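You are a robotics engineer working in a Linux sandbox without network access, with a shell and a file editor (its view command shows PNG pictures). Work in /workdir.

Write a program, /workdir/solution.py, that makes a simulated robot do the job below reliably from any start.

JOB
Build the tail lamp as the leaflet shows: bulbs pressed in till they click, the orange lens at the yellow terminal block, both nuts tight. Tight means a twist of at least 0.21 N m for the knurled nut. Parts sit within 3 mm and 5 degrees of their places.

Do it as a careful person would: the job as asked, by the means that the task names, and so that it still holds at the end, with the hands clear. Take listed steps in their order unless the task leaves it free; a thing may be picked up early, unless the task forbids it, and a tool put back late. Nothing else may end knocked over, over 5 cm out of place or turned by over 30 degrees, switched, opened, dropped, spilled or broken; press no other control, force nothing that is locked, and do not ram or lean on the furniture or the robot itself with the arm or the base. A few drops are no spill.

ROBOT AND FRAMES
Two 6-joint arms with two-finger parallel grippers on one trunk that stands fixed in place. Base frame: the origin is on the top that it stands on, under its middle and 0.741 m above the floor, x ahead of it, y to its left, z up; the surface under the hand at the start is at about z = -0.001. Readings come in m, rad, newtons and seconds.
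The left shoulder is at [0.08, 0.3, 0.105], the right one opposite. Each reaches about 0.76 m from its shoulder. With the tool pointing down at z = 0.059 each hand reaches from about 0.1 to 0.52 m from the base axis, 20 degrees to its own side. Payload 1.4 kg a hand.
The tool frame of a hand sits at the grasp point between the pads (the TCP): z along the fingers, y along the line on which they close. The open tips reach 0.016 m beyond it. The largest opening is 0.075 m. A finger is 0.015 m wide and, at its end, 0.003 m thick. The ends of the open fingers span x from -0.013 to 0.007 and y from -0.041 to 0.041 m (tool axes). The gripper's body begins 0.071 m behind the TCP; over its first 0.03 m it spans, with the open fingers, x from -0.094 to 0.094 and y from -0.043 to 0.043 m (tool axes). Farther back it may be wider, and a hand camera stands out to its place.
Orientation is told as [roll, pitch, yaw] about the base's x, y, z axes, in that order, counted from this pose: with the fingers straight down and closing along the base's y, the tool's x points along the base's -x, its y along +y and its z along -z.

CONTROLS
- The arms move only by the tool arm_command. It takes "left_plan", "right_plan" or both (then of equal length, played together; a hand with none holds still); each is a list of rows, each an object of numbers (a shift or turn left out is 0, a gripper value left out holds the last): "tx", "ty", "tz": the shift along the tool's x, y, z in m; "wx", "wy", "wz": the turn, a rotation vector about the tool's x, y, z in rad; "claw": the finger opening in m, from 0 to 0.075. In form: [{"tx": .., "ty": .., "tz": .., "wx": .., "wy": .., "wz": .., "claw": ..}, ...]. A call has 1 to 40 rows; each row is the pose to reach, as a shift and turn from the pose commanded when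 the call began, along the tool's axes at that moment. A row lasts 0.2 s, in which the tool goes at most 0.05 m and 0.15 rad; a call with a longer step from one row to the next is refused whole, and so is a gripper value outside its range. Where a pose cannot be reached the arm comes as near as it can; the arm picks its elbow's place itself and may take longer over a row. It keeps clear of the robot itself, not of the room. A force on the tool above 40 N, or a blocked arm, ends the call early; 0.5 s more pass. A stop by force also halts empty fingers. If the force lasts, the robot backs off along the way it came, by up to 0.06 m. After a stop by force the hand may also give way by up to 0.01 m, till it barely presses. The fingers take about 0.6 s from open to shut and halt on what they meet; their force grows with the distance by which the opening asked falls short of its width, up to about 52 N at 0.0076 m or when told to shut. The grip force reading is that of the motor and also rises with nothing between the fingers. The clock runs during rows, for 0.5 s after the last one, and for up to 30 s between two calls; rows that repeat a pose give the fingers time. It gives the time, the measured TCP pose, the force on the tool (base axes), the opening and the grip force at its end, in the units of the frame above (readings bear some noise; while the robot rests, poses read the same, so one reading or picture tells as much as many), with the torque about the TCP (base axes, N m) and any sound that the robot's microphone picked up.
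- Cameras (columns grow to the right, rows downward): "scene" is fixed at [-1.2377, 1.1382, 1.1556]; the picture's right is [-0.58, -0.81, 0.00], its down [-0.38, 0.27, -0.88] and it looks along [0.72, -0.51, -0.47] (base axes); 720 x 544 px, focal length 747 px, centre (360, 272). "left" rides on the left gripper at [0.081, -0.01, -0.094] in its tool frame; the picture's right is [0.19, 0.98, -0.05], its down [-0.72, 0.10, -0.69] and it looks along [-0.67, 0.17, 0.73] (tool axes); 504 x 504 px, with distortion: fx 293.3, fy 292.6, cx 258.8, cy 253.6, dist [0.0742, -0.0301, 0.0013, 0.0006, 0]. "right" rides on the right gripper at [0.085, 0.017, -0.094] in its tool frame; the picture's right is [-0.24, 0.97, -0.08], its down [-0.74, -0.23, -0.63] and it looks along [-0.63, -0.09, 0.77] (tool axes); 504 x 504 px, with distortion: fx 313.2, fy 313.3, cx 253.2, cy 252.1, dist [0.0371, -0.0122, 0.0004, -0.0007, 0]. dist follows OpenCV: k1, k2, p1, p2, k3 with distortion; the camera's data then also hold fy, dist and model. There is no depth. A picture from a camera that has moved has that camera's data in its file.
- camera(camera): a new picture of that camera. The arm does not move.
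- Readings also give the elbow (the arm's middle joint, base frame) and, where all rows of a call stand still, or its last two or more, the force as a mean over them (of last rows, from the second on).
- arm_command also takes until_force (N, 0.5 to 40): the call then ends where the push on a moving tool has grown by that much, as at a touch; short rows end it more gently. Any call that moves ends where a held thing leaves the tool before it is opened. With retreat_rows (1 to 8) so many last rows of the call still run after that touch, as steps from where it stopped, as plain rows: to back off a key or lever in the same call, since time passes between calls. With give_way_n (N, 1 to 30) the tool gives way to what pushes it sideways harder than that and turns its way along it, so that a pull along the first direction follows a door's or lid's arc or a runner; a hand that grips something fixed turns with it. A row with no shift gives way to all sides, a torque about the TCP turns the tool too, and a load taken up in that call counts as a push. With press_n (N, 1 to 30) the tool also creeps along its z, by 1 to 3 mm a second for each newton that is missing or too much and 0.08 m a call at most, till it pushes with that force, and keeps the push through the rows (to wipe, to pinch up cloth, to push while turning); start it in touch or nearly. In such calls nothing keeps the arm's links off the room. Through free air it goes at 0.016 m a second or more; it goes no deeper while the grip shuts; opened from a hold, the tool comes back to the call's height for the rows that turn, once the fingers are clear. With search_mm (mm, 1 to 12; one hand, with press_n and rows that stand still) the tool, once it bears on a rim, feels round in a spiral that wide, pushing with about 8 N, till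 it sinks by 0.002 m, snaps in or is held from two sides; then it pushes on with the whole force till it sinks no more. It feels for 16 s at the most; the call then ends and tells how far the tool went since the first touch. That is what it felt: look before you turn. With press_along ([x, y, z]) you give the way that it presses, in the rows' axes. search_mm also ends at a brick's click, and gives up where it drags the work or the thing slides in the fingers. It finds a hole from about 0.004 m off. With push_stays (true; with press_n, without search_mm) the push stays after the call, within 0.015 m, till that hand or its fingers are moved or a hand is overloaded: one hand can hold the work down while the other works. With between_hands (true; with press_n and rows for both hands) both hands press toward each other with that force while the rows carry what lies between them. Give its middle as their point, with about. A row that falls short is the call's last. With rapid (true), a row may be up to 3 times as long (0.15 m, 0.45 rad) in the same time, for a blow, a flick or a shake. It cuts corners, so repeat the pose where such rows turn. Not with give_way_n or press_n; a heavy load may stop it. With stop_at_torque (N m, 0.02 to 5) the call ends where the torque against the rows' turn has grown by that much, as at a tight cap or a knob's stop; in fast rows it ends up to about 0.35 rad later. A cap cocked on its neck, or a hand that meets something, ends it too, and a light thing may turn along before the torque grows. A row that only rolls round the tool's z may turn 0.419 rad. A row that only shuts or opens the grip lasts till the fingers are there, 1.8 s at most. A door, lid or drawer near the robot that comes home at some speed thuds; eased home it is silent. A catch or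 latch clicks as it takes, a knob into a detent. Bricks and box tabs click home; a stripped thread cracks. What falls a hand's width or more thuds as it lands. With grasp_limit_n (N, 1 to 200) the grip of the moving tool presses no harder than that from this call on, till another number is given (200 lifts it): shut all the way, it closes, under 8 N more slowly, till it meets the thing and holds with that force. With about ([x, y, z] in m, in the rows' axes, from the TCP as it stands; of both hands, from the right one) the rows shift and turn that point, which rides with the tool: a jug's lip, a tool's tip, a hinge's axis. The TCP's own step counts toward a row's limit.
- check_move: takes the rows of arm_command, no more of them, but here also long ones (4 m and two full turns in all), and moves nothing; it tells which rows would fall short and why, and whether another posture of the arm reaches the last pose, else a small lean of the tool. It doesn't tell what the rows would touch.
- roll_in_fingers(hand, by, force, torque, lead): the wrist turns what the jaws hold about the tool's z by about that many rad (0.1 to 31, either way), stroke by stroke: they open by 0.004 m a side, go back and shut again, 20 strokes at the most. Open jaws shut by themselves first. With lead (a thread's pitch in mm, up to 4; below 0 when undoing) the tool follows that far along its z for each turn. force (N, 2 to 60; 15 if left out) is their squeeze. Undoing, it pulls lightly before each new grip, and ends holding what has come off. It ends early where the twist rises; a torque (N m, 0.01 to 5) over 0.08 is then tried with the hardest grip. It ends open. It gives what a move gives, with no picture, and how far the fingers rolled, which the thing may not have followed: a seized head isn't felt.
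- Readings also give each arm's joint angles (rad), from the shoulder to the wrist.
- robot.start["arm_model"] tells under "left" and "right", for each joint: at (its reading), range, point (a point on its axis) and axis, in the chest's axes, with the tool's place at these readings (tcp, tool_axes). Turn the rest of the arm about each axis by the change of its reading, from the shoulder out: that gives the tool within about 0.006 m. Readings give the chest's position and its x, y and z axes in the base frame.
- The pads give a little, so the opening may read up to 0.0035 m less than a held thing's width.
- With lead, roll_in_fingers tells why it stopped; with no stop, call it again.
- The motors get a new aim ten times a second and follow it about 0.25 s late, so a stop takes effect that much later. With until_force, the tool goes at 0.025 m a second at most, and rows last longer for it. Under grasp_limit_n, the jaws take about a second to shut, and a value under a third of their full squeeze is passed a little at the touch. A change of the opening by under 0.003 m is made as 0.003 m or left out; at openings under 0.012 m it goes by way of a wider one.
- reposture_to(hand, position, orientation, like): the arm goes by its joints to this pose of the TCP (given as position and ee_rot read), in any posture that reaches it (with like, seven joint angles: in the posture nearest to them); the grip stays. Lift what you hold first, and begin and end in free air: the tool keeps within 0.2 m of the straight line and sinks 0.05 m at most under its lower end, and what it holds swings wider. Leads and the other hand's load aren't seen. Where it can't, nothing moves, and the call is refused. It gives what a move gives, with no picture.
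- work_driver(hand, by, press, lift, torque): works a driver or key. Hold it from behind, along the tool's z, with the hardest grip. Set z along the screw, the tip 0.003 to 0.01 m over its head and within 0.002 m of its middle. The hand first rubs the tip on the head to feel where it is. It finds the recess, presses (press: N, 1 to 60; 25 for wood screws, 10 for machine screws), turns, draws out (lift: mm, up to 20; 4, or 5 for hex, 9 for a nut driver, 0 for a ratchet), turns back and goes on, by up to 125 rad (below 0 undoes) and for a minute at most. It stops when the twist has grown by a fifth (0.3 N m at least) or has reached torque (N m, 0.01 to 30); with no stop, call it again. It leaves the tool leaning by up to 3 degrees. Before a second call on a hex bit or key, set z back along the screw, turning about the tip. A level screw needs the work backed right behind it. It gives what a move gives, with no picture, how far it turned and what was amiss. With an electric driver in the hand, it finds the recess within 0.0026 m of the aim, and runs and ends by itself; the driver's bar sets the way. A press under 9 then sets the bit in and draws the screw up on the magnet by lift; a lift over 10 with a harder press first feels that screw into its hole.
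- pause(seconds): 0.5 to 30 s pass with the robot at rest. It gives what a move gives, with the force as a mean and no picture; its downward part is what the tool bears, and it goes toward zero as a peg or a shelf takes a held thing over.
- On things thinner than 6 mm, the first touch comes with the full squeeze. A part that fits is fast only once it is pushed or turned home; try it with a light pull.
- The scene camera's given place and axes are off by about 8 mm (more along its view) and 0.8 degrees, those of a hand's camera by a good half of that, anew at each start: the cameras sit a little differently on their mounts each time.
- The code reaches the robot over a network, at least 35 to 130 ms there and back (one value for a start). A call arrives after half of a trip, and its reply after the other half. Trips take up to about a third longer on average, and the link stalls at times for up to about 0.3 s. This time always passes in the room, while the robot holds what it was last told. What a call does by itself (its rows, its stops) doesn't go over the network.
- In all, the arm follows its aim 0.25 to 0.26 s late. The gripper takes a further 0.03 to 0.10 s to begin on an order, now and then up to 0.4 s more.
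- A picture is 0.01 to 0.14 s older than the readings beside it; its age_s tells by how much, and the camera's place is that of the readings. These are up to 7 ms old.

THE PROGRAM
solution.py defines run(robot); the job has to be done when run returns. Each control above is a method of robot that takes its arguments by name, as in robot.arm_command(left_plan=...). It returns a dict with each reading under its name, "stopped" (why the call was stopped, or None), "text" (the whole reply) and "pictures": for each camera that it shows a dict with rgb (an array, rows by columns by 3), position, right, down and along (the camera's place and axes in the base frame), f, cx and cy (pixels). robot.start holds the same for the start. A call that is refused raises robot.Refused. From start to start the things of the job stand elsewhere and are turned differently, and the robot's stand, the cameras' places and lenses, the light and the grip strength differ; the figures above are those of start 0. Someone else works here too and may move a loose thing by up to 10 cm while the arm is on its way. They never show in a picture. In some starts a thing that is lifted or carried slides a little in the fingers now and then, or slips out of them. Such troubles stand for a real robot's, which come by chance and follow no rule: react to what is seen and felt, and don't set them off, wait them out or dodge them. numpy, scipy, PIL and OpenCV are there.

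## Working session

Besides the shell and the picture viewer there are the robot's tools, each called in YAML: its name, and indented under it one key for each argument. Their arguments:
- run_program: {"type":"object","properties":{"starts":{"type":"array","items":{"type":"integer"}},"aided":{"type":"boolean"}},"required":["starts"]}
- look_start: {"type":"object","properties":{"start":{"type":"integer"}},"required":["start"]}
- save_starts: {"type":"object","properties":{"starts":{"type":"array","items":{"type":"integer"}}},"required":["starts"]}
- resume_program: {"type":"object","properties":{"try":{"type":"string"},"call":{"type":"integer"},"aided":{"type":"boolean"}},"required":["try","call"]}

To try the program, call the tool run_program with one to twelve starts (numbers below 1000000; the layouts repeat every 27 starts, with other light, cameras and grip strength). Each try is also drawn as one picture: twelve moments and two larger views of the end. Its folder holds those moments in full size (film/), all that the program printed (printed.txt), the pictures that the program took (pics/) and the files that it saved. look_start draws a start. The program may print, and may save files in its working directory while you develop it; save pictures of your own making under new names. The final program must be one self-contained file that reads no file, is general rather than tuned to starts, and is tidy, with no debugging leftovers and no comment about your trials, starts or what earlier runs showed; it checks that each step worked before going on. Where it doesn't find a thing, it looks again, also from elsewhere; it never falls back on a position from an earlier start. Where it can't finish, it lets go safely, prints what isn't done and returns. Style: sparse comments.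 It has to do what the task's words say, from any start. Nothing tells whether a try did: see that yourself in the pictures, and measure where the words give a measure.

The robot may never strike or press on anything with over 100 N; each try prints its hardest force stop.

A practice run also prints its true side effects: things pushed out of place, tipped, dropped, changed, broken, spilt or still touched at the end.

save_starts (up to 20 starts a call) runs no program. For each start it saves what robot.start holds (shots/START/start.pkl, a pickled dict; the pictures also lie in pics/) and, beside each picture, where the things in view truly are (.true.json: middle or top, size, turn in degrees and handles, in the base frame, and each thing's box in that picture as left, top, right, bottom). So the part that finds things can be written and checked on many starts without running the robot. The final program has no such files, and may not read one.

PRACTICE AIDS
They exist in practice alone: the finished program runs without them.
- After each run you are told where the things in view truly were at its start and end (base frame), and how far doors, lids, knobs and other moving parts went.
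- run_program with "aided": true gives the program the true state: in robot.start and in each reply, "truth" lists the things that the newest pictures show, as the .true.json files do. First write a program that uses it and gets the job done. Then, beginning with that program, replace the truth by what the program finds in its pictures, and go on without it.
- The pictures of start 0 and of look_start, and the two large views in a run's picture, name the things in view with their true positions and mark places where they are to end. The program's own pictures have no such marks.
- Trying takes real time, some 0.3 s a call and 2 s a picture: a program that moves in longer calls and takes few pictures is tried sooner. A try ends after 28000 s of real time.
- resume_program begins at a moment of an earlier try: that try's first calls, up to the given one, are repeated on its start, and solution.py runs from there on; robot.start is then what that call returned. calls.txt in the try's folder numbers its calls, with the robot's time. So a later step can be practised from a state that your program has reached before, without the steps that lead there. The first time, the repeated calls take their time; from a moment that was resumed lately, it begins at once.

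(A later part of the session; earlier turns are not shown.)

```bash
cd /workdir && cat src/d_vision.py
```

```text
# ---------------------------------------------------------------- pictures

def greenness(rgb):
    return np.log((rgb[..., 1] + 10) / (rgb[..., 0] + 10))


def looks(tint, rgb):
    r, g, b = np.moveaxis(rgb, -1, 0)
    value = rgb.max(-1)
    saturation, warmth = 1 - (rgb.min(-1) + 1) / (value + 1), (g - b) / np.maximum(r - b, 1)
    return {'white': (saturation < 0.3) & (value > 80),
            'red': (r == value) & (saturation > 0.45) & (warmth < 0.22),
            'orange': (saturation > 0.45) & (warmth > 0.25) & (warmth < 0.9),
            'brass': (saturation > 0.3) & (warmth > 0.3) & (warmth < 1.4),
            'cork': (saturation > 0.3) & (warmth > 0.2) & (warmth < 0.9) & (value > 75),
            'black': (saturation < 0.3) | (value < 75)}[tint]


class View:
    """One picture with its camera. T takes camera coordinates to the base frame."""
    BINS = 8

    def __init__(self, picture):
        self.rgb = np.ascontiguousarray(picture['rgb'])
        self.focal = np.array([picture['f'], picture.get('fy', picture['f'])])
        self.centre = np.array([picture['cx'], picture['cy']]) - 0.5
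        self.distortion = [float(v) for v in picture.get('dist', np.zeros(5))]
        axes = np.column_stack([picture['right'], picture['down'], picture['along']])
        self.T = pose(picture['position'], Rotation.from_matrix(axes).as_matrix())
        self.image = cv2.GaussianBlur(self.rgb.astype(np.float32), (0, 0), 0.7)
        self.free = np.zeros(self.rgb.shape[:2], np.uint8)
        self.free[3:-3, 3:-3] = 1
        self.maps, self.distances = {}, None

    @property
    def eye(self):
        return self.T[:3, 3]

    pivot = eye

    def lens(self, C):
        depth = np.maximum(C[..., 2], 1e-3)
        x, y = C[..., 0] / depth, C[..., 1] / depth
        k1, k2, p1, p2, k3 = self.distortion
        r = np.minimum(x * x + y * y, 2.2)
        gain = 1 + r * (k1 + r * (k2 + r * k3)) + 2 * np.clip(p1 * y + p2 * x, -0.01, 0.01)
        return np.stack([x * gain + p2 * r, y * gain + p1 * r], -1) * self.focal + self.centre

    def project(self, P):
        return self.lens((P - self.eye) @ self.T[:3, :3])

    def cells(self, uv):
        rows, columns = self.free.shape
        return np.clip(uv[..., 1] + 0.5, 0, rows - 1).astype(int), np.clip(uv[..., 0] + 0.5, 0, columns - 1).astype(int)

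    def sees(self, P):
        return (self.free[self.cells(self.project(P))] > 0) & ((P - self.eye) @ self.T[:3, 2] > 0.02)

    def colours(self, uv):
        uv = uv.astype(np.float32)
        flat = uv.reshape(-1, uv.shape[-2], 2)
        return cv2.remap(self.image, flat, None, cv2.INTER_LINEAR, borderMode=cv2.BORDER_REPLICATE).reshape(
            uv.shape[:-1] + (3,))

    def blank(self, P, margin):
        """Leaves out what the convex hull of the points covers."""
        P = P[(P - self.eye) @ self.T[:3, 2] > 0.02]
        if len(P) > 2:
            hull = cv2.convexHull(np.clip(self.project(P), -3000, 3000).round().astype(np.int32))
            cv2.fillConvexPoly(self.free, hull, 0)
            cv2.polylines(self.free, [hull], True, 0, 2 * margin)

    def edge_distances(self):
        if self.distances is None:
            root = 16 * np.sqrt(cv2.GaussianBlur(self.image, (0, 0), 0.7) + 8)
            gx, gy = (cv2.Sobel(root, cv2.CV_32F, *order, scale=0.125) for order in ((1, 0), (0, 1)))
            xx, yy, xy = (cv2.transform(a * b, np.ones((1, 3))) for a, b in ((gx, gx), (gy, gy), (gx, gy)))
            normal, strength = 0.5 * np.arctan2(2 * xy, xx - yy), np.sqrt(xx + yy)
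            floor = max(2.0, 3.0 * float(np.percentile(strength[::4, ::4], 30)))
            parts = [(20 * strength * f(normal)).astype(np.int16) for f in (np.cos, np.sin)]
            found = cv2.Canny(*parts, 20 * floor, 34 * floor, L2gradient=True) > 0
            slot = np.floor(normal / np.pi * self.BINS).astype(int) % self.BINS
            self.distances = np.array([np.minimum(8 * cv2.distanceTransform(
                np.uint8(~(found & ((slot == b) | (slot == (b - 1) % self.BINS)))), cv2.DIST_L2, 3), 255)
                for b in range(self.BINS)], np.uint8)
        return self.distances

    def edge_map(self, blur):
        """For each edge direction: how near an edge is, less what chance would give round about."""
        if blur not in self.maps:
            table = (120 * np.exp(-0.5 * (np.arange(256) / 8 / blur) ** 2)).astype(np.uint8)
            size = int(16 + 10 * blur)
            near = [cv2.LUT(d, table) for d in self.edge_distances()]
            self.maps[blur] = np.array([m.view(np.int8) - cv2.blur(m, (size, size)).view(np.int8) for m in near])
        return self.maps[blur]

    def normals(self, P, tangent):
        uv = self.project(P)
        t = unit(self.project(P + 2e-4 * tangent) - uv)
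        return uv, np.stack([-t[..., 1], t[..., 0]], -1)

    def evidence(self, uv, normal, blur):
        slot = np.round(np.arctan2(normal[..., 1], normal[..., 0]) / np.pi * self.BINS).astype(int) % self.BINS
        cells = self.cells(uv)
        return self.edge_map(blur)[(slot, *cells)] * self.free[cells] / 120

    def match(self, P, tangent, reach, green_inside=False):
        """The likeliest picture edge across each model point: its place, normal and weight."""
        uv, normal = self.normals(P, tangent)
        steps = np.arange(-reach - 1, reach + 1.01, 0.5)
        across = uv[:, None] + normal[:, None] * steps[:, None]
        sideways = normal[:, None, ::-1] * [1, -1]
        profile = sum(self.colours(across + k * sideways) for k in (-1, 0, 1)) / 3
        slope = norm(profile[:, 2:] - profile[:, :-2], axis=2)
        slope *= 8 / np.sqrt(profile.mean((1, 2)) + 8)[:, None]
        inner = slope[:, 1:-1]
        merit = np.sqrt(inner) * np.exp(-0.8 * (steps[2:-2] / reach) ** 2)
        merit *= (inner >= slope[:, :-2]) & (inner > slope[:, 2:]) & (inner > 2)
        if green_inside:
            green = greenness(profile)
            merit *= green[:, :-4] - green[:, 4:] > 0.08
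        best, rows = merit.argmax(1), np.arange(len(P))
        a, b, c = (slope[rows, best + i] for i in range(3))
        found = merit[rows, best] > 0
        shift = np.where(found, steps[best + 2] + 0.25 * (a - c) / np.minimum(a - 2 * b + c, -1e-6), 0)
        return uv + normal * shift[:, None], normal, found * np.minimum(b / 6, 1)


def unhidden(view, P, things):
    keep = np.ones(len(P), bool)
    if len(P):
        middle = P.mean(0)
        spread = norm(P - middle, axis=1).max()
        for thing in things:
            if to_segment(thing.pivot, view.eye, middle) < thing.reach + spread:
                keep &= ~thing.hides(view.eye, P)
    return keep


def outline(thing, view, scene):
    """The edge points that the view shows, except where they graze something in front."""
    P, tangent = thing.edges(view.eye)
    keep = view.sees(P)
    P, tangent = P[keep], tangent[keep]
    aside = np.cross(tangent, P - view.eye)
    aside = 0.008 * aside + 0.002 * unit(aside)
    others = [other for other in scene if other is not thing and other.T[2, 3] > thing.T[2, 3] - 0.002]
    keep = unhidden(view, np.vstack([P + aside, P - aside]), others).reshape(2, -1).all(0)
    keep &= unhidden(view, P, [other for other in scene if other is not thing])
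    return P[keep], tangent[keep]


def agreement(thing, views, scene):
    """The visible points of the thing's outline, and how far the pictures bear out each."""
    pieces = [(np.zeros((0, 3)), np.zeros(0))]
    for view in views:
        P, tangent = outline(thing, view, scene)
        if len(P):
            target, normal, weight = view.match(P, tangent, 2, thing.kind == 'board')
            near = np.abs(((view.project(P) - target) * normal).sum(1)) < 0.9
            if thing.kind == 'bulb':
                local = thing.local(P)
                within = view.cells(view.project(thing.at(local * [0.65, 0.65, 0.7] + 2 * Z)))
                near &= looks('brass', view.image[within]) | (local[:, 2] > 16)
            pieces.append((P, np.minimum(1.5 * weight, 1) * near))
    return joined(pieces)


def support(thing, views, scene):
    """The share of the thing's visible outline that the pictures bear out, and its number of points."""
    good = agreement(thing, views, scene)[1]
    return good.sum() / (len(good) + 4), len(good)


def tint_share(tint, P, views, scene):
    """For each point: the share of the views showing it in which it has that tint, and their number."""
    votes = counts = np.zeros(len(P))
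    for view in views:
        shown = view.sees(P)
        shown[shown] = unhidden(view, P[shown], scene)
        votes, counts = votes + shown * looks(tint, view.image[view.cells(view.project(P))]), counts + shown
    return votes / np.maximum(counts, 1), counts


def spread(shift, rise, tilt, yaw):
    return np.diag([shift, shift, rise, tilt, tilt, yaw]) ** 2 + 1e-12 * np.eye(6)


def fit(things, views, scene, doubts, reaches=(5, 3, 2, 1.5), noise=0.7):
    """Moves the things and cameras named in doubts, within their covariances, so that outlines meet edges.

    Returns the covariance that is left for each.
    """
    slots = {body: slice(6 * i, 6 * i + 6) for i, body in enumerate(doubts)}
    prior, moved = block_diag(*map(inv, doubts.values())), np.zeros(6 * len(slots))
    for stage, reach in enumerate(reaches):
        if stage % 2 == 0:
            outlines = [(thing, view, *outline(thing, view, scene)) for thing in things for view in views]
            outlines = [(thing, view, thing.local(P), T @ thing.T[:3, :3]) for thing, view, P, T in outlines if len(P)]
        matches = [view.match(thing.at(P), T @ thing.T[:3, :3].T, reach, thing.kind == 'board')
                   for thing, view, P, T in outlines]
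        for _ in range(3):
            A, b = prior.copy(), -prior @ moved
            for (thing, view, local, _), (target, normal, weight) in zip(outlines, matches):
                P = thing.at(local)
                values = ((view.project(P + 1e-5 * np.eye(4, 3)[:, None]) - target) * normal).sum(-1)
                miss, slope = values[3], (values[:3] - values[3]).T / 1e-5
                weight = weight / (1 + (miss / max(0.45, reach / 4)) ** 2) ** (1 + (reach <= 2)) / noise ** 2
                blocks = [(slots[body], sign * np.c_[slope, np.cross(P - body.pivot, slope)])
                          for body, sign in ((thing, 1), (thing.carrier, 1), (view, -1)) if body in slots]
                for rows, J in blocks:
                    b[rows] -= J.T @ (weight * miss)
                    for columns, K in blocks:
                        A[rows, columns] += J.T @ (weight[:, None] * K)
            step = np.linalg.solve(A, b)
            moved += step
            for body, slot in slots.items():
                body.T = twist(step[slot], body.pivot) @ body.T
    covariance = inv(A)
    return {body: covariance[slot, slot] for body, slot in slots.items()}


def rate(motions, outlines, blur):
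    """How well the outlines would meet picture edges after each of the motions."""
    total = np.zeros(len(motions))
    for view, P, tangent in outlines:
        thin = len(P) // 90 + 1
        P, tangent = P[::thin], tangent[::thin]
        for first in range(0, len(motions), 2000):
            M = motions[first:first + 2000]
            uv, normal = view.normals(put(M, P), tangent @ np.swapaxes(M[:, :3, :3], 1, 2))
            total[first:first + 2000] += thin * view.evidence(uv, normal, blur).sum(1)
    return total


def best_of(rated, count):
    return [entry for _, entry in sorted(rated, key=lambda pair: -pair[0])[:count]]


def peaks(places, scores, apart, count):
    order, chosen = np.argsort(-scores)[:4000], []
    while len(order) and len(chosen) < count:
        chosen.append(order[0])
        order = order[norm(places[order] - places[order[0]], axis=1) > apart]
    return chosen


def likely_motions(things, views, scene, doubt, pivot, draws=2500, count=5):
    """Random search for the common motions of the things that bring them onto picture edges."""
    outlines = []
    for view in views:
        P, tangent = joined([thing.edges(view.eye) for thing in things])
        uv = view.project(P)
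        keep = (np.abs(uv - view.centre) < view.centre + 40).all(1)
        keep &= unhidden(view, P, scene)
        if keep.any():
            outlines.append((view, P[keep], tangent[keep]))
    root = np.linalg.cholesky(doubt)
    x = RNG.normal(size=(draws, 6)) @ root.T
    marks = things[0].pivot + things[0].reach * np.vstack([np.eye(3), -np.eye(3)])
    places = views[0].project(put(twist(x, pivot), marks)).reshape(draws, -1)
    found = []
    for best in x[peaks(places, rate(twist(x, pivot), outlines, 4), 16, count)]:
        for size, blur in ((0.3, 4), (0.15, 4), (0.1, 1.5), (0.05, 1.5)):
            near = best + size * np.r_[np.zeros((1, 6)), RNG.normal(size=(120, 6))] @ root.T
            best = near[rate(twist(near, pivot), outlines, blur).argmax()]
        found.append(twist(best, pivot))
    return found


def best_fit(thing, starts, views, scene, doubt):
    """Fits the thing from each start, leaves it at the best result and returns its support."""
    results = []
    for thing.T in starts:
        fit([thing], views, scene, {thing: doubt})
        share, count = support(thing, views, scene)
        results.append(((share - 0.25) * count, share, thing.T))
    _, share, thing.T = max(results, key=lambda result: result[0])
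    return share


def orient_bulb(bulb, axes, views, scene):
    """With the glass where it is: the likeliest poses among those with these axes, by the look of the brass base."""
    scene, start, glass, results = [other for other in scene if other is not bulb], bulb.T, bulb.pivot, []
    for axis in axes:
        bulb.T = pose(glass - GLASS * bulb.k * axis, swing(start[:3, 2], axis) @ start[:3, :3])
        spots = bulb.at(grid((-3, 3), (-3, 3), (3, 7, 11)))
        shares, counts = tint_share('brass', spots, views, [Thing('glass', pose(glass), 1.15 * bulb.k)] + scene)
        edges = sum(view.evidence(*view.normals(*outline(bulb, view, scene)), 1.5).sum() for view in views)
        results.append(((shares @ counts + 2) / (counts.sum() + 4) * (edges + 1), bulb.T))
    bulb.T = start
    return best_of(results, 3)


def track(thing, views, scene, doubt, **search):
    others = [other for other in scene if other is not thing]
    motions = likely_motions([thing], views, others, doubt, thing.pivot, **search)
    share = best_fit(thing, [thing.T] + [M @ thing.T for M in motions], views, scene, doubt)
    if thing.kind != 'bulb':
        return share
    axes = unit(np.vstack([ring(0.2 * i, 1, 6 * i) for i in (1, 2, 3)])) @ thing.T[:3, :3].T
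    return best_fit(thing, [thing.T] + orient_bulb(thing, axes, views, scene), views, scene, doubt)


def sweep(thing, places, views, scene, blur, tile=0.06):
    """How well the thing, turned as it is, would meet picture edges with its origin at each of the places."""
    scores, counts, start = np.zeros(len(places)), np.zeros(len(places)), thing.T
    tiles = np.floor(places[:, :2] / tile) @ [1000, 1]
    for key in np.unique(tiles):
        members = np.flatnonzero(tiles == key)
        middle = places[members].mean(0)
        thing.T = pose(middle, start[:3, :3])
        for view in views:
            if not view.sees(places[members]).any() and thing.reach < tile:
                continue
            P, tangent = thing.edges(view.eye)
            thin = len(P) // (40 if thing.reach < 0.05 else 90) + 1
            P, normal = P[::thin], view.normals(P[::thin], tangent[::thin])[1]
            shown = members[unhidden(view, places[members] - middle + thing.pivot, scene)]
            uv = view.project(P + (places[shown] - middle)[:, None])
            scores[shown] += view.evidence(uv, normal, blur).sum(1) / len(P)
            counts[shown] += view.free[view.cells(uv)].mean(1)
    thing.T = start
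    return scores / (counts + 0.7)
```

```bash
cd /workdir && cat src/e_cell.py
```

```text
# ---------------------------------------------------------------- the two arms among the things

def bearing(azimuth, tilt):
    return np.array([np.cos(azimuth) * np.sin(tilt), np.sin(azimuth) * np.sin(tilt), np.cos(tilt)])


class Cell:
    """Where things are, and how to move and look without touching them."""
    BLIND_FLOOR = 0.09

    def __init__(self, robot):
        self.robot = robot
        self.left, self.right = self.arms = Arm(robot, 'left'), Arm(robot, 'right')
        self.k = MM
        self.things = []
        self.housing = self.board = self.leaflet = None
        self.floor = self.BLIND_FLOOR

    def other(self, arm):
        return self.right if arm is self.left else self.left

    @property
    def table(self):
        return self.board.at(-BOARD * Z)[2]

    def ground(self, P):
        """The height of the board or table under each of the points."""
        on_board = (np.abs(self.board.local(P)[..., :2]) < SHAPES['board'][1].half).all(-1)
        return np.where(on_board, self.board.T[2, 3], self.table)

    def add(self, kind, T, name=None):
        self.things.append(Thing(kind, T, self.k, name))
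        return self.things[-1]

    def loaded_balls(self, arm, q, gap):
        centres, radii = arm.balls(q, gap)
        if arm.held is None:
            return centres, radii
        load = LOAD_BALLS[arm.held.kind] * self.k
        return np.concatenate([centres, put(arm.tool_at(q) @ arm.grip, load[:, :3])], -2), np.r_[radii, load[:, 3]]

    def clearance(self, arm, q, gap, ignore=(), floor=None, loaded=True):
        """The least room round the arm for each of the postures q; room round the robot itself counts less."""
        centres, radii = self.loaded_balls(arm, q, gap) if loaded else arm.balls(q, gap)
        room = (centres[..., 2] - radii)[:, radii < 0.04].min(1) - (self.floor if floor is None else floor)
        for thing in self.things:
            if thing is not arm.held and thing not in ignore:
                near = norm(centres - thing.pivot, axis=-1) < thing.reach + 0.07
                gaps = np.full(near.shape, 0.07)
                gaps[near] = thing.distance(centres[near])
                room = np.minimum(room, (gaps - radii).min(1))
        upper = put(arm.links(q)[1], arm.points[1:3])
        hand = radii < 0.04
        own = to_segment(centres[:, hand], upper[:, :1], upper[:, 1:]) - 0.046
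        foot = to_segment(centres[:, hand], arm.base, arm.base + 0.1 * Z) - 0.065
        mast = to_segment(centres, 0 * Z, Z) - 0.065
        room = np.min([room, (np.minimum(own, foot) - radii[hand]).min(1), (mast - radii).min(1)], 0)
        other = self.other(arm)
        theirs, their_radii = other.balls(other.q, other.gap)
        pick = lambda r: (r > 0.005) | (np.arange(len(r)) % 3 == 0)
        mine, its = pick(radii), pick(their_radii)
        apart = norm(centres[:, mine, None] - theirs[its], axis=-1) - radii[mine, None] - their_radii[its]
        return np.minimum(room, apart.min((1, 2)) - 0.02)

    def route(self, arm, goal, gap):
        """A clear way in joint space, over raised waypoints if need be."""
        floor = min(self.floor, arm.tool[2, 3] - 0.03, arm.tool_at(goal)[2, 3] - 0.03)
        ends = self.clearance(arm, np.array([arm.q, goal]), gap, floor=floor)

        def raised(q, by):
            T = shifted(arm.tool_at(q), by * Z)
            return np.clip(arm.joints_for(T), arm.limits[:, 0] + [0, 0, 0.4, 0, 0, 0] + 0.05, arm.limits[:, 1] - 0.05)

        def detours():
            yield []
            for up, down in ((0, 0.04), (0.04, 0), (0.04, 0.04), (0.08, 0.08), (0.13, 0.13)):
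                yield [raised(arm.q, up), raised(goal, down)]
            for _ in range(60):
                middle = (arm.q + goal) / 2 + RNG.normal(size=6) * 0.35
                yield [raised(arm.q, RNG.uniform(0, 0.06)), raised(middle, 0.05), raised(goal, RNG.uniform(0, 0.06))]

        best, refusals = (-0.008, None), 0
        for via in detours():
            stops = [arm.q] + via + [goal]
            way = np.vstack([np.linspace(a, b, int(np.abs(b - a).max() / 0.04) + 2) for a, b in zip(stops, stops[1:])])
            gone = np.r_[0, np.cumsum(np.abs(np.diff(way, axis=0)).max(1))]
            wanted = np.minimum(0.014, np.minimum(ends[0] + 0.05 * gone, ends[1] + 0.05 * (gone[-1] - gone)) - 0.002)
            spare = (self.clearance(arm, way, gap, floor=floor) - wanted).min()
            if spare > best[0]:
                if self.allowed(arm, way):
                    best = (spare, way)
                else:
                    refusals += 1
            if best[0] >= 0 or refusals > 3:
                break
        return best[1]

    def allowed(self, arm, way):
        rows = arm.rows(way[np.linspace(0, len(way) - 1, min(len(way), 16)).astype(int)][1:])
        try:
            return 'fall short' not in self.robot.check_move(**{arm.side + '_plan': rows})['text']
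        except self.robot.Refused:
            return False

    def travel(self, arm, goals, gap=None):
        """Goes to the first of the postures that a clear way leads to, and returns its index."""
        arm.trim, arm.bias = np.eye(4), np.zeros(6)
        for index, goal in enumerate(np.reshape(goals, (-1, 6))[:6]):
            way = self.route(arm, goal, max(arm.gap, gap or 0))
            if way is not None:
                if not arm.follow(way, 0.12 if arm.held else 0.17, claw=gap):
                    raise Setback(f'the {arm.side} arm was stopped on its way')
                return index
        raise Setback(f'the {arm.side} arm has no clear way')

    def park(self, arm):
        side = np.sign(arm.base[1])
        headings = side * np.array([0.9, 0.6, 1.2]) if arm is self.left else np.array([0.2, 0, -0.3])
        R = about(Z, headings)
        goals = arm.joints_for(pose(arm.base + R @ [0.25, 0, 0.13], R @ FINGERS_DOWN))
        if np.abs(goals - arm.q).max(1).min() > 0.1:
            self.travel(arm, goals)

    def blank_view(self, arm, picture):
        view = View(picture)
        view.arm, view.q, view.gap = arm, arm.q + arm.play, arm.gap
        view.T = arm.tool @ arm.mount
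        for hull in hand_hulls(arm.gap):
            view.blank(put(arm.tool, hull), arm.mask_margin)
        return view

    def photo(self, arm):
        picture = self.robot.camera(camera=arm.side)['pictures'][arm.side]
        view, other = self.blank_view(arm, picture), self.other(arm)
        for hull in hand_hulls(other.gap):
            view.blank(put(other.tool, hull), 4)
        for centre, r in zip(*other.balls(other.q, other.gap)):
            if r > 0.011:
                view.blank(centre + r * circle(0 * Z, 1)[1] @ swing(Z, centre - view.eye).T, 1)
        return view

    def vantages(self, arm, points, toward, distance, loose=0.3, ignore=()):
        """Postures from which the camera sees the points from about that side and distance, the best first."""
        points = np.reshape(points, (-1, 3))
        target, n = points.mean(0), 5000
        sides = unit(unit(toward) + RNG.normal(size=(n, 3)) * RNG.uniform(0.05, 0.8, (n, 1)))
        stretch, off = RNG.normal(size=n) * 0.2, RNG.normal(size=(n, 3)) * [0.2, 0.15, 0]
        rays = unit([0, -0.36, 1] + off)
        cameras = pose(target + sides * distance * np.exp(stretch)[:, None],
                       turn(sides * RNG.uniform(-np.pi, np.pi, (n, 1))) @ swing(rays, -sides))
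        q = arm.joints_for(cameras @ inv(arm.mount))
        cost = (between(sides, toward) / loose) ** 2 + (stretch / 0.2) ** 2 + (norm(off, axis=1) / 0.3) ** 2
        cost += 0.3 * ((q - arm.q) ** 2).sum(1)
        keep = np.flatnonzero(arm.leeway(q) > 0.08)
        frame = self.blank_view(arm, self.robot.start['pictures'][arm.side])
        roomy = cv2.erode(frame.free, np.ones((21, 21), np.uint8))
        cost[keep] += 12 * (1 - roomy[frame.cells(frame.lens(put(inv(cameras[keep]), points)))].mean(1))
        keep, chosen = keep[np.argsort(cost[keep])], []
        for first in range(0, len(keep), 60):
            batch = keep[first:first + 60]
            chosen += list(batch[self.clearance(arm, q[batch], arm.gap) > 0.014])
            if len(chosen) > 25:
                break
        blockers = [thing for thing in self.things if thing not in ignore]
        for i in chosen[:60]:
            frame.T = cameras[i]
            cost[i] += 8 * (1 - unhidden(frame, points, blockers).mean())
        return q[sorted(chosen[:60], key=lambda i: cost[i])]

    def look(self, arm, points, toward=Z, distance=0.2, **options):
        self.travel(arm, self.vantages(arm, points, toward, distance, **options))
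        return self.photo(arm)

    def camera_doubt(self, view, joints=np.eye(6) * 0.002 ** 2):
        J = view.arm.jacobian(view.q, view.eye)
        return J @ joints @ J.T + spread(0.3 * MM, 0.3 * MM, 0.001, 0.001)

    @property
    def lamp(self):
        return [thing for thing in self.things if self.housing in (thing, thing.carrier)]

    def anchor(self, views, loose={}):
        """Fits the cameras, the lamp and the loose things, which are given with their doubts, to the pictures."""
        doubts = {view: self.camera_doubt(view) for view in views}
        for part in self.lamp:
            if part.seat is not None:
                part.relative, doubts[part] = part.seat, spread(0.3 * MM, 0.1 * MM, 0.001, 0.002)
        doubts.update({self.housing: spread(0.0004, 0, 0, 0.003), **loose})
        fit(list(dict.fromkeys([self.board, *self.lamp, *loose])), views, self.things, doubts, (4, 3, 2, 1.5))

    def register(self, view, landmarks, doubt):
        """Finds the camera's pose from the landmarks in its picture; returns their support and its covariance."""
        start, results = view.T, []
        for M in [np.eye(4)] + likely_motions(landmarks, [view], landmarks, doubt, view.eye):
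            view.T = inv(M) @ start
            left = fit(landmarks, [view], self.things, {view: 4 * doubt})[view]
            shares, counts = np.array([support(thing, [view], self.things) for thing in landmarks]).T
            results.append(((shares - 0.25) @ counts, shares @ counts / (counts.sum() + 10), view.T, left))
        _, share, view.T, left = max(results, key=lambda result: result[0])
        return share, left


class Calibration:
    """Finds the housing and its board and, from views of them, the errors of the joints and camera mounts."""
    OFFSETS = [0.003, 0.012, 0.012, 0.04, 0.035, 0.045]
    STAND = [0.01, 0.005, 0.003, 0.006, 0.018, 0.015]
    MOUNT = np.diag([0.003, 0.003, 0.006, 0.007, 0.007, 0.007]) ** 2

    def __init__(self, cell):
        self.cell, self.views, self.sightings = cell, [], []
        self.mounts = {}
        for arm in cell.arms:
            R = np.kron(np.eye(2), arm.mount[:3, :3])
            self.mounts[arm] = (arm.mount, R @ self.MOUNT @ R.T)
        self.x = np.zeros(41)

    def run(self):
        cell = self.cell
        self.find_housing()
        for arm in cell.arms:
            home = np.arctan2(*(arm.base - cell.housing.pivot)[1::-1])
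            cell.park(cell.other(arm))
            for azimuth, tilt, distance, x, y in self.tour(arm):
                spots = cell.housing.pivot + [x, y, 0] + np.outer([-0.09, 0, 0.09], cell.housing.T[:3, 0])
                self.sight(cell.look(arm, spots, bearing(home + azimuth, tilt), distance))
            arm.mask_margin = 2
            if cell.board is None:
                self.find_board()
            self.refine()
        for arm in cell.arms:
            if sum(view.arm is arm for view, *_ in self.sightings) < 5:
                raise Setback(f'the {arm.side} arm could not be calibrated')

    def tour(self, arm):
        if arm is self.cell.left:
            return [(0, 0.4, 0.25, 0, 0), (1.3, 0.5, 0.25, 0, 0), (-1.3, 0.4, 0.27, 0, 0.03), (0.5, 0.8, 0.2, 0.04, 0),
                    (0.6, 0.4, 0.3, 0.08, 0.14), (-1.5, 0.8, 0.2, 0, 0), (1.8, 0.8, 0.22, 0, 0.05),
                    (0, 0, 0.18, 0, -0.03), (2.0, 0.4, 0.27, 0.06, 0.15), (-0.7, 0.5, 0.28, 0.05, 0.12)]
        return [(0, 0.5, 0.27, 0, 0), (0.8, 0.7, 0.26, 0, 0), (-0.8, 0.7, 0.26, 0.02, 0), (0, 1.0, 0.3, 0.03, 0),
                (0, 0.3, 0.2, 0, -0.06), (0.6, 1.0, 0.22, 0, -0.03), (-0.7, 1.0, 0.22, 0.02, -0.03),
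                (0.1, 0.75, 0.36, 0.04, -0.03), (-1.4, 0.4, 0.24, 0.03, -0.05), (1.4, 0.4, 0.24, 0.03, -0.05)]

    def find_housing(self):
        cell = self.cell
        housing = Thing('housing', np.eye(4), MM)
        for x, y in ((0.26, 0.17), (0.3, 0.3), (0.28, 0.05), (0.38, 0.17), (0.25, 0.42), (0.2, 0.15)):
            view = cell.look(cell.left, grid((x - 0.05, x + 0.05), (y - 0.15, y, y + 0.15), (0.02,)), Z, 0.3)
            places = grid(x + np.arange(-0.12, 0.12, 0.005), y + np.arange(-0.14, 0.14, 0.005), (0.003,))
            guesses = []
            for yaw in np.radians(np.arange(-130, -49, 4)):
                housing.T = pose(R=about(Z, yaw))
                scores = sweep(housing, places, [view], [], 4, tile=0.3)
                guesses += [(scores[i], pose(places[i], about(Z, yaw))) for i in peaks(places, scores, 0.025, 3)]
            doubt, starts = spread(0.008, 0.018, 0.04, 0.03), []
            for housing.T in best_of(guesses, 8):
                starts += [M @ housing.T for M in likely_motions([housing], [view], [], doubt, housing.pivot, count=2)]
            if best_fit(housing, starts, [view], [], doubt) > 0.6 and support(housing, [view], [])[1] > 120:
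                cell.housing = housing
                cell.things.append(housing)
                self.origin = pose(housing.T[:3, 3], about(Z, np.arctan2(housing.T[1, 0], housing.T[0, 0])))
                cell.leaflet = cell.add('leaflet', self.origin @ pose([0.05, 0.235, -0.01], about(X, LEAFLET_LEAN)))
                self.views.append(view)
                self.record(view)
                return self.solve()
        raise Setback('the housing was not found')

    def find_board(self):
        cell = self.cell
        views = [view for view, *_ in self.sightings]
        board, mat, guesses = Thing('board', cell.housing.T, cell.k), SHAPES['board'][0], []
        places = cell.housing.at(grid(np.arange(-120, 120, 4), np.arange(-120, 120, 4), (0,)))
        for yaw in np.radians(np.arange(-9, 10, 3)):
            poses, scores = pose(places, about(Z, yaw) @ cell.housing.T[:3, :3]), 0
            inner, outer = (put(poses, (mat.P + d * mat.N)[::3] * cell.k) for d in (-6, 6))
            for view in views:
                a, b = (greenness(view.image[view.cells(view.project(P))]) for P in (inner, outer))
                scores = scores + (np.clip(a - b, -0.2, 0.2) * view.sees(outer) * view.sees(inner)).sum(1)
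            guesses.append((scores.max(), poses[scores.argmax()]))
        board.T = max(guesses, key=lambda guess: guess[0])[1]
        for view in self.views:
            view.T = view.arm.tool_at(view.q) @ view.arm.mount
        doubts = {board: spread(0.005, 0, 0, 0.03), **dict.fromkeys(self.views, spread(0.003, 0.003, 0.012, 0.012))}
        fit([cell.housing, board], self.views, cell.things, doubts, (9, 7, 5, 3, 2))
        if support(board, views, cell.things)[0] < 0.4:
            raise Setback('the board was not found')
        cell.board = board
        cell.things.append(board)

    @property
    def landmarks(self):
        return [thing for thing in (self.cell.housing, self.cell.board) if thing]

    def sight(self, view):
        self.views.append(view)
        q = view.q + view.arm.sag(view.q)
        poses = np.array([self.seen_from_housing(x, view.arm, q) for x in self.x + 1e-5 * np.eye(len(self.x))])
        poses[:, :3, 3] *= self.cell.k
        J = twist_of(self.cell.housing.T @ poses @ inv(view.T), view.eye).T / 1e-5
        doubt = 2 * J @ self.covariance @ J.T + 4 * self.cell.camera_doubt(view)
        self.cell.register(view, self.landmarks, doubt)
        self.record(view)
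        self.solve()

    def record(self, view):
        cell = self.cell
        share, count = support(cell.housing, [view], cell.things)
        if share < 0.55 or count < (30 if cell.board else 80):
            return
        left = fit(self.landmarks, [view], cell.things, {view: spread(0.02, 0.02, 0.1, 0.1)}, (2, 1.5))[view]
        relative = inv(cell.housing.T) @ view.T
        relative[:3, 3] /= cell.k
        doubt = left + cell.camera_doubt(view, np.eye(6) * 0.0012 ** 2)
        self.sightings.append((view, view.q + view.arm.sag(view.q), relative, inv(np.linalg.cholesky(doubt))))

    def unpack(self, x):
        housing = twist(np.r_[x[:3], 0, 0, x[3]], self.origin[:3, 3]) @ self.origin
        return housing, MM * (1 + x[4]), dict(zip(self.cell.arms, x[5:].reshape(2, 3, 6)))

    def chain(self, arm, errors):
        mount = self.mounts[arm][0]
        return twist(errors[0], arm.base), errors[1], twist(errors[2], mount[:3, 3]) @ mount

    def seen_from_housing(self, x, arm, q):
        housing, k, errors = self.unpack(x)
        stand, offset, mount = self.chain(arm, errors[arm])
        relative = inv(housing) @ stand @ arm.forward(q + offset) @ mount
        relative[:3, 3] /= k
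        return relative

    def misfit(self, x):
        housing, k, errors = self.unpack(x)
        terms = [x[:4] / 0.1, [(housing[2, 3] - 0.004) / 0.015, x[4] / 0.05]]
        for arm, error in errors.items():
            stand, offset, mount = self.chain(arm, error)
            terms += [error[0] / self.STAND, error[1] / self.OFFSETS,
                      np.linalg.solve(np.linalg.cholesky(self.mounts[arm][1]), error[2])]
            own = [sighting[1:] for sighting in self.sightings if sighting[0].arm is arm]
            if own:
                q, relative, white = map(np.array, zip(*own))
                relative[:, :3, 3] *= k
                seen, expected = housing @ relative, stand @ arm.forward(q + offset) @ mount
                miss = np.einsum('nij,nj->ni', white, np.c_[(seen - expected)[:, :3, 3], turn_of(seen @ inv(expected))])
                terms.append((miss / (1 + (miss ** 2).sum(1, keepdims=True) / 25) ** 0.35).ravel())
        return np.concatenate(terms)

    def solve(self):
        cell = self.cell
        result = least_squares(self.misfit, self.x, x_scale=0.01, max_nfev=25, ftol=1e-4)
        self.x, self.covariance = result.x, inv(result.jac.T @ result.jac)
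        housing, k, errors = self.unpack(self.x)
        if cell.board:
            relative = inv(cell.housing.T) @ cell.board.T
            cell.board.T, cell.board.k = housing @ pose(relative[:3, 3] * k / cell.k, relative[:3, :3]), k
        cell.housing.T, cell.housing.k, cell.k = housing, k, k
        for arm in cell.arms:
            arm.stand, arm.offset, arm.mount = self.chain(arm, errors[arm])

    def refine(self):
        cell = self.cell
        for _ in range(2):
            for view in self.views:
                view.T = view.arm.tool_at(view.q) @ view.arm.mount
            doubts = {view: spread(0.005, 0.005, 0.02, 0.02) for view in self.views}
            fit(self.landmarks, self.views, cell.things, {cell.board: spread(0.003, 0, 0, 0.01), **doubts})
            self.sightings = []
            for view in self.views:
                self.record(view)
            self.solve()
```

```bash
cd /workdir && cat src/f_survey.py src/g_job.py
```

```text
# ---------------------------------------------------------------- finding the parts

def patches(z):
    return grid((-95, -84, -28, 28, 84, 95), (-19, 19), (z,))


MARKS = {**{f'{tint} lens': [(tint, ring(11, 27))] for tint in ('orange', 'red', 'white')},
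         'nut': [('brass', ring(8, 16.3))], 'bulb': [('white', ring(8.5, 34))],
         'reflector': [], 'gasket': [('cork', patches(6.2))], 'bezel': [('black', patches(5))]}
SMALL_PARTS = {'orange lens': 1, 'red lens': 1, 'white lens': 1, 'bulb': 3, 'nut': 2}


def credit(thing, views, scene):
    """From 0 to 1, how well outline and colours bear the thing out."""
    P, good = agreement(thing, views, scene)
    share, count = good.sum() / (len(good) + 4), len(good)
    if thing.kind in PLATES:
        x, y, _ = thing.local(P).T
        features = [good[(np.digitize(x, (-90, -28, 28, 90)) == i) & (np.abs(y) < 27)] for i in range(5)]
        shares = [feature.mean() for feature in features if len(feature) > 7]
        share = (share + min(shares)) / 2 + 0.05 if len(shares) > 2 else 0
    for tint, P in MARKS[thing.name]:
        shares, counts = tint_share(tint, thing.at(P), views, scene + [thing])
        share *= min(1, (shares @ counts + 1) / (counts.sum() + 1) / 0.6)
    return share * min(1, count / 25)


class Survey:
    def __init__(self, cell):
        self.cell = cell

    def run(self, views):
        cell = self.cell
        self.find_block(views)
        self.find_leaflet([view for view in views if view.arm is cell.right])
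        cell.add('holders', cell.board.T)
        self.find_plates(PLATES, cell.board.at([505, 10, 10]))
        cell.park(cell.right)
        views = [view for view in views if view.arm is cell.left]
        views += [self.glance(cell.left, cell.board.at([x, y, 10]))
                  for x, y in ((130, 80), (-30, 110), (-160, 110), (-190, -40))]
        for name, count in SMALL_PARTS.items():
            self.search(name, self.places(cell.board.at([0, 30, 0]), (0.2, 0.28)), views, count)
        cell.floor = cell.board.T[2, 3] + 0.04

    def find_plates(self, names, middle):
        cell, missing = self.cell, list(names)
        for azimuth, x, y in ((3.1, 0, 0), (-1.5, 0.04, 0), (1.5, -0.04, 0), (0, 0.08, 0.05), (3.1, 0, -0.08),
                              (-1.5, 0, 0.1), (3.1, 0.12, 0), (1.5, -0.08, 0)):
            view = self.glance(cell.right, middle + [x, y, 0], bearing(azimuth, 0.3), 0.3, 0.12)
            missing = [name for name in missing if not self.search(name, self.places(middle, (0.18, 0.12)), [view])]
            if not missing:
                break

    def glance(self, arm, point, toward=Z, distance=0.23, size=0.06):
        cell = self.cell
        view = cell.look(arm, point + ring(size, 0, 6), toward, distance, loose=0.45)
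        cell.anchor([view])
        return view

    def find_block(self, views):
        """Turns the housing's frame so that the terminal block is at its negative end."""
        housing, spots = self.cell.housing, BLOCK + grid((-10, 0, 10), (-4, 2), (0,))
        here, there = (tint_share('brass', housing.at(spots * [s, s, 1]), views, [housing])[0].mean() for s in (1, -1))
        if abs(here - there) < 0.2:
            raise Setback('the yellow terminal block was not found')
        if there > here:
            housing.T = housing.T @ pose(R=about(Z, np.pi))
        self.cell.add('block', housing.T).ride(housing)

    def find_leaflet(self, views):
        cell, guesses = self.cell, []
        leaflet, others = Thing('leaflet', np.eye(4), MM), [cell.housing]
        places = cell.board.at(grid(np.arange(0, 400, 4), np.arange(135, 300, 4), (2 - BOARD,)))
        for yaw in np.radians(np.arange(-6, 7, 2)):
            leaflet.T = pose(R=about(Z, yaw) @ cell.board.T[:3, :3] @ about(X, LEAFLET_LEAN))
            scores = sweep(leaflet, places, views, others, 2.5, tile=0.2)
            guesses += [(scores[i], shifted(leaflet.T, places[i])) for i in peaks(places, scores, 0.03, 2)]
        if best_fit(leaflet, best_of(guesses, 4), views, others, spread(0.004, 0.002, 0.01, 0.02)) > 0.35:
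            cell.leaflet.T = leaflet.T

    def places(self, middle, half, step=0.003):
        P = middle + grid(*(np.arange(-h, h, step) for h in half), (0,))
        P[:, 2] = self.cell.ground(P)
        return P

    def proposals(self, name, places, views):
        cell, kind = self.cell, name.split()[-1]
        probe = Thing('glass' if kind == 'bulb' else kind, np.eye(4), cell.k)
        tint, mark = ('white', 0 * Z) if kind == 'bulb' else (MARKS[name][0][0], MARKS[name][0][1][0] * cell.k)
        if kind == 'bulb':
            places = np.vstack([places + z * cell.k * Z for z in (GLASS_R, 18, GLASS)])
        for other in cell.things:
            places = places[other.distance(places + probe.pivot) > 0.003]
        shares, counts = tint_share(tint, places + mark, views, cell.things)
        places = places[shares >= 0.5]
        if not len(places):
            return []
        scores = sweep(probe, places, views, cell.things, 2.5)
        return [pose(places[i]) for i in peaks(places, scores, 0.014, 12 if kind == 'bulb' else 6) if scores[i] > 0.08]

    def plate_proposals(self, name, places, views):
        cell, guesses = self.cell, []
        probe = Thing(name, np.eye(4), cell.k)
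        places = np.unique(np.round(places / 0.006), axis=0) * [0.006, 0.006, 0] + cell.board.at(10 * Z) * Z
        for yaw in np.radians(np.arange(-24, 25, 3)):
            probe.T = pose(R=about(Z, yaw) @ cell.board.T[:3, :3])
            scores = sweep(probe, places, views, [], 4, tile=0.15)
            guesses += [(scores[i], shifted(probe.T, places[i])) for i in peaks(places, scores, 0.02, 6)]
        scores, poses = map(np.array, zip(*guesses))
        return poses[peaks(put(poses, np.outer([-0.1, 0.1], X)).reshape(-1, 6), scores, 0.03, 5)]

    def examine(self, thing, views):
        """Fits a proposed thing to the views, in whichever way it lies."""
        scene, T = self.cell.things, thing.T
        if thing.kind in PLATES:
            track(thing, views, scene, spread(0.003, 0.004, 0.04, 0.025), draws=600, count=2)
        elif thing.kind == 'bulb':
            glass = Thing('glass', T, thing.k)
            if best_fit(glass, [T], views, scene, spread(0.003, 0.004, 0, 0)) < 0.35:
                return 0
            thing.T = shifted(glass.T, -GLASS * thing.k * Z)
            axes = unit(np.vstack([Z] + [ring(1, z, 20) for z in (0.7, 0.18, -0.18)]))
            axes = axes[glass.T[2, 3] - GLASS * thing.k * axes[:, 2] > self.cell.table - 0.004]
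            starts = [thing.T] + orient_bulb(thing, axes, views, scene)
            best_fit(thing, starts, views, scene, spread(0.003, 0.004, 0.12, 0.12))
        elif 0.25 < best_fit(thing, [T], views, scene, spread(0.003, 0.004, 0.04, 0)) < 0.72:
            guesses, upright = [], thing.T
            places = T[:3, 3] + grid(*[np.arange(-12, 13, 1.5)] * 2, np.arange(-6, 7, 2)) * MM
            for R in turn(ring(0.24, 0)):
                thing.T = pose(R=R)
                scores = sweep(thing, places, views, [], 1.5, tile=1)
                guesses.append((scores.max(), pose(places[scores.argmax()], R)))
            best_fit(thing, [upright] + best_of(guesses, 2), views, scene, spread(0.003, 0.004, 0.1, 0))
        return credit(thing, views, scene) * len(views) / (len(views) + 0.3)

    def search(self, name, places, views, wanted=1):
        """Adds up to so many things of that name that the views show at the places."""
        cell, found, taken = self.cell, [], []
        for T in (self.plate_proposals if name in PLATES else self.proposals)(name, places, views):
            thing = Thing(name.split()[-1], T, cell.k, name)
            near = sorted((v for v in views if v.sees(T[:3, 3])), key=lambda v: norm(v.eye - T[:3, 3]))[:6]
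            if near:
                found.append((self.examine(thing, near), thing))
        for merit, thing in sorted(found, key=lambda entry: -entry[0]):
            thing.merit = merit
            if len(taken) < wanted and merit > 0.55 and all(t.distance(thing.pivot) > 0.006 for t in taken):
                taken.append(thing)
        self.last = found
        cell.things += taken
        return taken


# ---------------------------------------------------------------- handling the parts

HOVER = 0.04
PAD = np.array([0, 0, 0.0115])
WIDTH = {'lens': 41, 'bulb': 22, 'nut': 26, **dict.fromkeys(PLATES, 56)}
SQUEEZE = {'lens': 25, 'bulb': 35, 'nut': 30, **dict.fromkeys(PLATES, 35)}
FINGERTIPS_AT = {'lens': 11, 'nut': 4, **dict.fromkeys(PLATES, -3.5)}
ROUGH = (1.2 * MM, 1.2 * MM, 0.04)
SPARE = 0.006
SEAT = {'reflector': 25, 'bulb': 12.6, 'gasket': 29, 'lens': 28.5, 'bezel': 38, 'nut': 43}
ENTRY = {'reflector': 56, 'bulb': 25, 'gasket': 56, 'lens': 35, 'bezel': 59, 'nut': 56}
APPROACH = {**ENTRY, 'bulb': 36, 'lens': 50}
OVERTRAVEL = {'lens': 0.01, 'bulb': 0.01, 'nut': 0.008, **dict.fromkeys(PLATES, 0.016)}


def feet(kind):
    return np.outer(STUDS, X) if kind in PLATES else ring(WIDTH[kind] / 2.5, 0, 4)


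def grips(kind, k, upright):
    """The ways to hold a part, as its poses in the tool's frame, and how awkward each is."""
    most = 0 if upright else 70 if kind == 'bulb' else 35
    tilts = np.radians(np.arange(-most, most + 1, 5))
    tilt, offset = grid(tilts, (0, 20, 40, 55, 70, 85) if kind in PLATES else (0,)).T
    overhang = (TIP - PAD[2]) * np.cos(tilt) + np.maximum(-0.007 * np.sin(-tilt), -0.004 * np.sin(tilt))
    height = GLASS * k if kind == 'bulb' else FINGERTIPS_AT[kind] * k + overhang
    held_at = np.outer(offset * k, -X) + np.outer(height, Z)
    return pose(PAD, about(Y, tilt) @ FINGERS_DOWN) @ pose(-held_at), (tilt / 0.5) ** 2 + (offset / 60) ** 2


class Handler:
    def __init__(self, cell):
        self.cell = cell

    def postures(self, arm, thing, T, ways, lift=HOVER):
        """For each way to hold a part that is at T: the cost of its best turn about its own axis, that pose,
        and the room beside the fingers."""
        cell, gap = self.cell, WIDTH[thing.kind] * thing.k + 0.006
        spins = np.arange(0, 6.28, np.pi if thing.kind in PLATES else np.pi / 12)
        if thing.kind not in PLATES:
            T = pose(T[:3, 3], swing(Z, T[:3, 2]) @ about(Z, np.arctan2(T[1, 2], T[0, 2])))
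        poses = T @ pose(R=about(Z, spins))
        tools = (poses @ inv(ways)[:, None]).reshape(-1, 4, 4)
        q, above = arm.joints_for(tools), arm.joints_for(shifted(tools, lift * Z))
        leeway = np.minimum(arm.leeway(q), arm.leeway(above))
        cost, room, ok = np.full(len(q), np.inf), np.zeros(len(q)), np.flatnonzero(leeway > 0.04)
        for posture in (q, above):
            ok = ok[cell.clearance(arm, posture[ok], gap, [thing], cell.table, False) > 0] if len(ok) else ok
        if len(ok):
            beneath = [cell.board] + [part for part in cell.lamp if part.reach > 0.1]
            room[ok] = cell.clearance(arm, q[ok], gap, [thing] + beneath, -1, False)
            cost[ok] = (5 * np.exp(-room / 0.004) + 4 * np.exp(-leeway / 0.15) + 0.1 * q[:, 5] ** 2
                        + (between(tools[:, :3, 2], -Z) / 0.5) ** 2 + (tools[:, 2, 1] / 0.2) ** 2)[ok]
        cost, room = cost.reshape(len(ways), -1), room.reshape(len(ways), -1)
        best = cost.argmin(1)
        return cost.min(1), poses[best], room[np.arange(len(ways)), best]

    def grasp(self, arm, thing, goal, upright=False):
        """Takes hold of the thing in a grip with which it can be brought to the goal."""
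        cell, width = self.cell, WIDTH[thing.kind] * thing.k
        ways, awkward = grips(thing.kind, thing.k, upright)
        cost, poses, room = self.postures(arm, thing, thing.T, ways)
        cost += awkward + self.postures(arm, thing, shifted(goal, SPARE * Z), ways)[0]
        best = cost.argmin()
        if np.isinf(cost[best]):
            raise Setback(f'there is no way to grip the {thing.name}')
        thing.T, way = poses[best], inv(ways[best])
        gap = min(width + np.clip(room[best] + 0.003, 0.005, 0.016), 0.075)
        cell.travel(arm, arm.joints_for(shifted(thing.T @ way, HOVER * Z)), gap)
        view = cell.photo(arm)
        track(thing, [view], cell.things, spread(0.002, 0.001 + 0.002 * (thing.kind in PLATES), 0.03, 0.03), draws=400, count=1)
        if credit(thing, [view], cell.things) < 0.5:
            cell.things.remove(thing)
            raise Setback(f'the {thing.name} is no longer where it was seen')
        tool = thing.T @ way
        arm.glide(shifted(tool, 0.02 * Z))
        arm.settle(shifted(tool, 0.02 * Z), [PAD], (1.5 * MM, 4 * MM, 0.05), 4)
        arm.glide(shifted(tool, 0.001 * Z), 0.03)
        arm.settle(tool, [PAD], ROUGH, 5)
        if arm.error(tool, [PAD], ROUGH) > 2.5:
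            raise Setback(f'the fingers met something at the {thing.name}')
        arm.fingers(0, SQUEEZE[thing.kind])
        if abs(arm.gap + 0.001 - width) > 0.004:
            raise Setback(f'the fingers missed the {thing.name}')
        arm.held, arm.grip = thing, inv(arm.tool) @ thing.T
        arm.grip[1, 3] -= put(arm.grip @ way, PAD)[1]

    def lift(self, arm):
        arm.glide(shifted(arm.tool, HOVER * Z), 0.04)
        self.check_hold(arm, [self.cell.photo(arm)])

    def hold_doubt(self, arm):
        lean = 0.08 if arm.held.kind == 'bulb' else 0.02
        A = np.kron(np.eye(2), arm.tool[:3, :3])
        A[:3, 3:] = np.cross(arm.tool[:3, :3].T, arm.held.pivot - put(arm.tool, PAD)).T
        return A @ np.diag([0.0012, 0.0004, 0.0012, lean, 0.06, lean]) ** 2 @ A.T

    def check_hold(self, arm, views):
        thing, scene = arm.held, self.cell.things
        if arm.gap > WIDTH[thing.kind] * thing.k - 0.008:
            tool = views[0].T @ inv(arm.mount)
            thing.T = shifted(thing.T, -put(inv(tool), thing.pivot)[1] * tool[:3, 1])
            for widen in (1, 9):
                track(thing, views, scene, widen * self.hold_doubt(arm), draws=200 * widen, count=2)
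                if support(thing, views, scene)[0] > 0.55:
                    arm.grip = inv(tool) @ thing.T
                    return
        raise Setback(f'the {thing.name} has slipped')

    def observe(self, arm):
        """Finds the lamp, the hand and what it holds from both cameras."""
        cell, thing = self.cell, arm.held
        views = [cell.photo(arm), cell.photo(cell.other(arm))]
        self.check_hold(arm, views[:1])
        thing.ride(views[0])
        try:
            cell.anchor(views)
            if thing.kind == 'bulb':
                track(thing, views, cell.things, self.hold_doubt(arm), draws=200, count=1)
            cell.anchor(views, {thing: self.hold_doubt(arm)})
        finally:
            thing.ride(None)
        arm.trim = views[0].T @ inv(arm.tool @ arm.mount) @ arm.trim
        arm.grip = inv(arm.tool) @ thing.T
        return views

    def watch(self, arm, points):
        """Brings the other hand's camera to where it sees the points past this hand."""
        cell, other = self.cell, self.cell.other(arm)
        azimuth = np.arctan2(*(other.base - np.mean(points, 0))[1::-1])
        cell.travel(other, cell.vantages(other, points, bearing(azimuth, 0.9), 0.18, ignore=cell.things), 0.075)

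    def bring(self, arm, seat):
        """Carries the held part over its seat, a pose in the housing's frame; returns that as it is best turned."""
        cell, thing = self.cell, arm.held
        lift = APPROACH[thing.kind] * cell.k - seat[2, 3] + 0.014
        cost, poses, _ = self.postures(arm, thing, shifted(cell.housing.T @ seat, SPARE * Z), arm.grip[None], lift - SPARE)
        if np.isinf(cost[0]):
            raise Setback(f'the {thing.name} cannot be set in as it is held')
        goal = shifted(poses[0], -SPARE * Z)
        cell.travel(arm, arm.joints_for(shifted(goal @ inv(arm.grip), lift * Z)))
        self.watch(arm, put(shifted(goal, 0.6 * lift * Z), np.vstack([feet(thing.kind), ring(35, 0, 4)]) * cell.k))
        return inv(cell.housing.T) @ goal

    def tool_for(self, arm, seat, above=0.0):
        return shifted(self.cell.housing.T @ seat @ inv(arm.grip), above * Z)

    def height(self, thing):
        """How high the thing's underside is in the housing's frame, in nominal mm."""
        return self.cell.housing.local(thing.at(feet(thing.kind)))[:, 2].max()

    def enter(self, arm, seat):
        """Lowers the held part into its entry; where it lands on the rim, lifts it and aims anew."""
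        cell, thing = self.cell, arm.held
        rim = ENTRY[thing.kind] * cell.k - seat[2, 3]
        self.observe(arm)
        for _ in range(12):
            arm.glide(self.tool_for(arm, seat, rim + 0.005), 0.03)
            arm.glide(self.tool_for(arm, seat, rim - OVERTRAVEL[thing.kind]), 0.02, free=False)
            self.observe(arm)
            if self.height(thing) < ENTRY[thing.kind] - 3:
                return
            arm.glide(self.tool_for(arm, seat, rim + 0.014), 0.03)
        raise Setback(f'the {thing.name} does not go in')

    def release(self, arm):
        thing = arm.held
        arm.relax()
        arm.held = None
        arm.fingers(WIDTH[thing.kind] * thing.k + 0.01)
        arm.glide(shifted(arm.tool, 0.03 * Z), 0.04)

    def click_in(self, arm):
        for force in (8, 13, 18, 23, 27, 31, 34):
            arm.press(-force * Z, arm.held.pivot, 3)
            if 'snap' in arm.reply.get('heard', ''):
                arm.press(-force * Z, arm.held.pivot, 1)
                return True
        return False

    def sits(self, thing, seat):
        """Whether both cameras show the thing in the seat; if so, it counts as part of the lamp from now on."""
        cell = self.cell
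        views = [cell.photo(arm) for arm in cell.arms]
        thing.ride(cell.housing).seat = seat
        cell.anchor(views)
        share = track(thing, views, cell.things, spread(0.001, 0.002, 0.02, 0.005), draws=400, count=2)
        off = twist_of(thing.relative @ inv(seat), put(inv(cell.housing.T), thing.pivot))
        self.views = views
        return share > 0.5 and norm(off[:3]) < 0.002 and norm(off[3:5]) < 0.06
```

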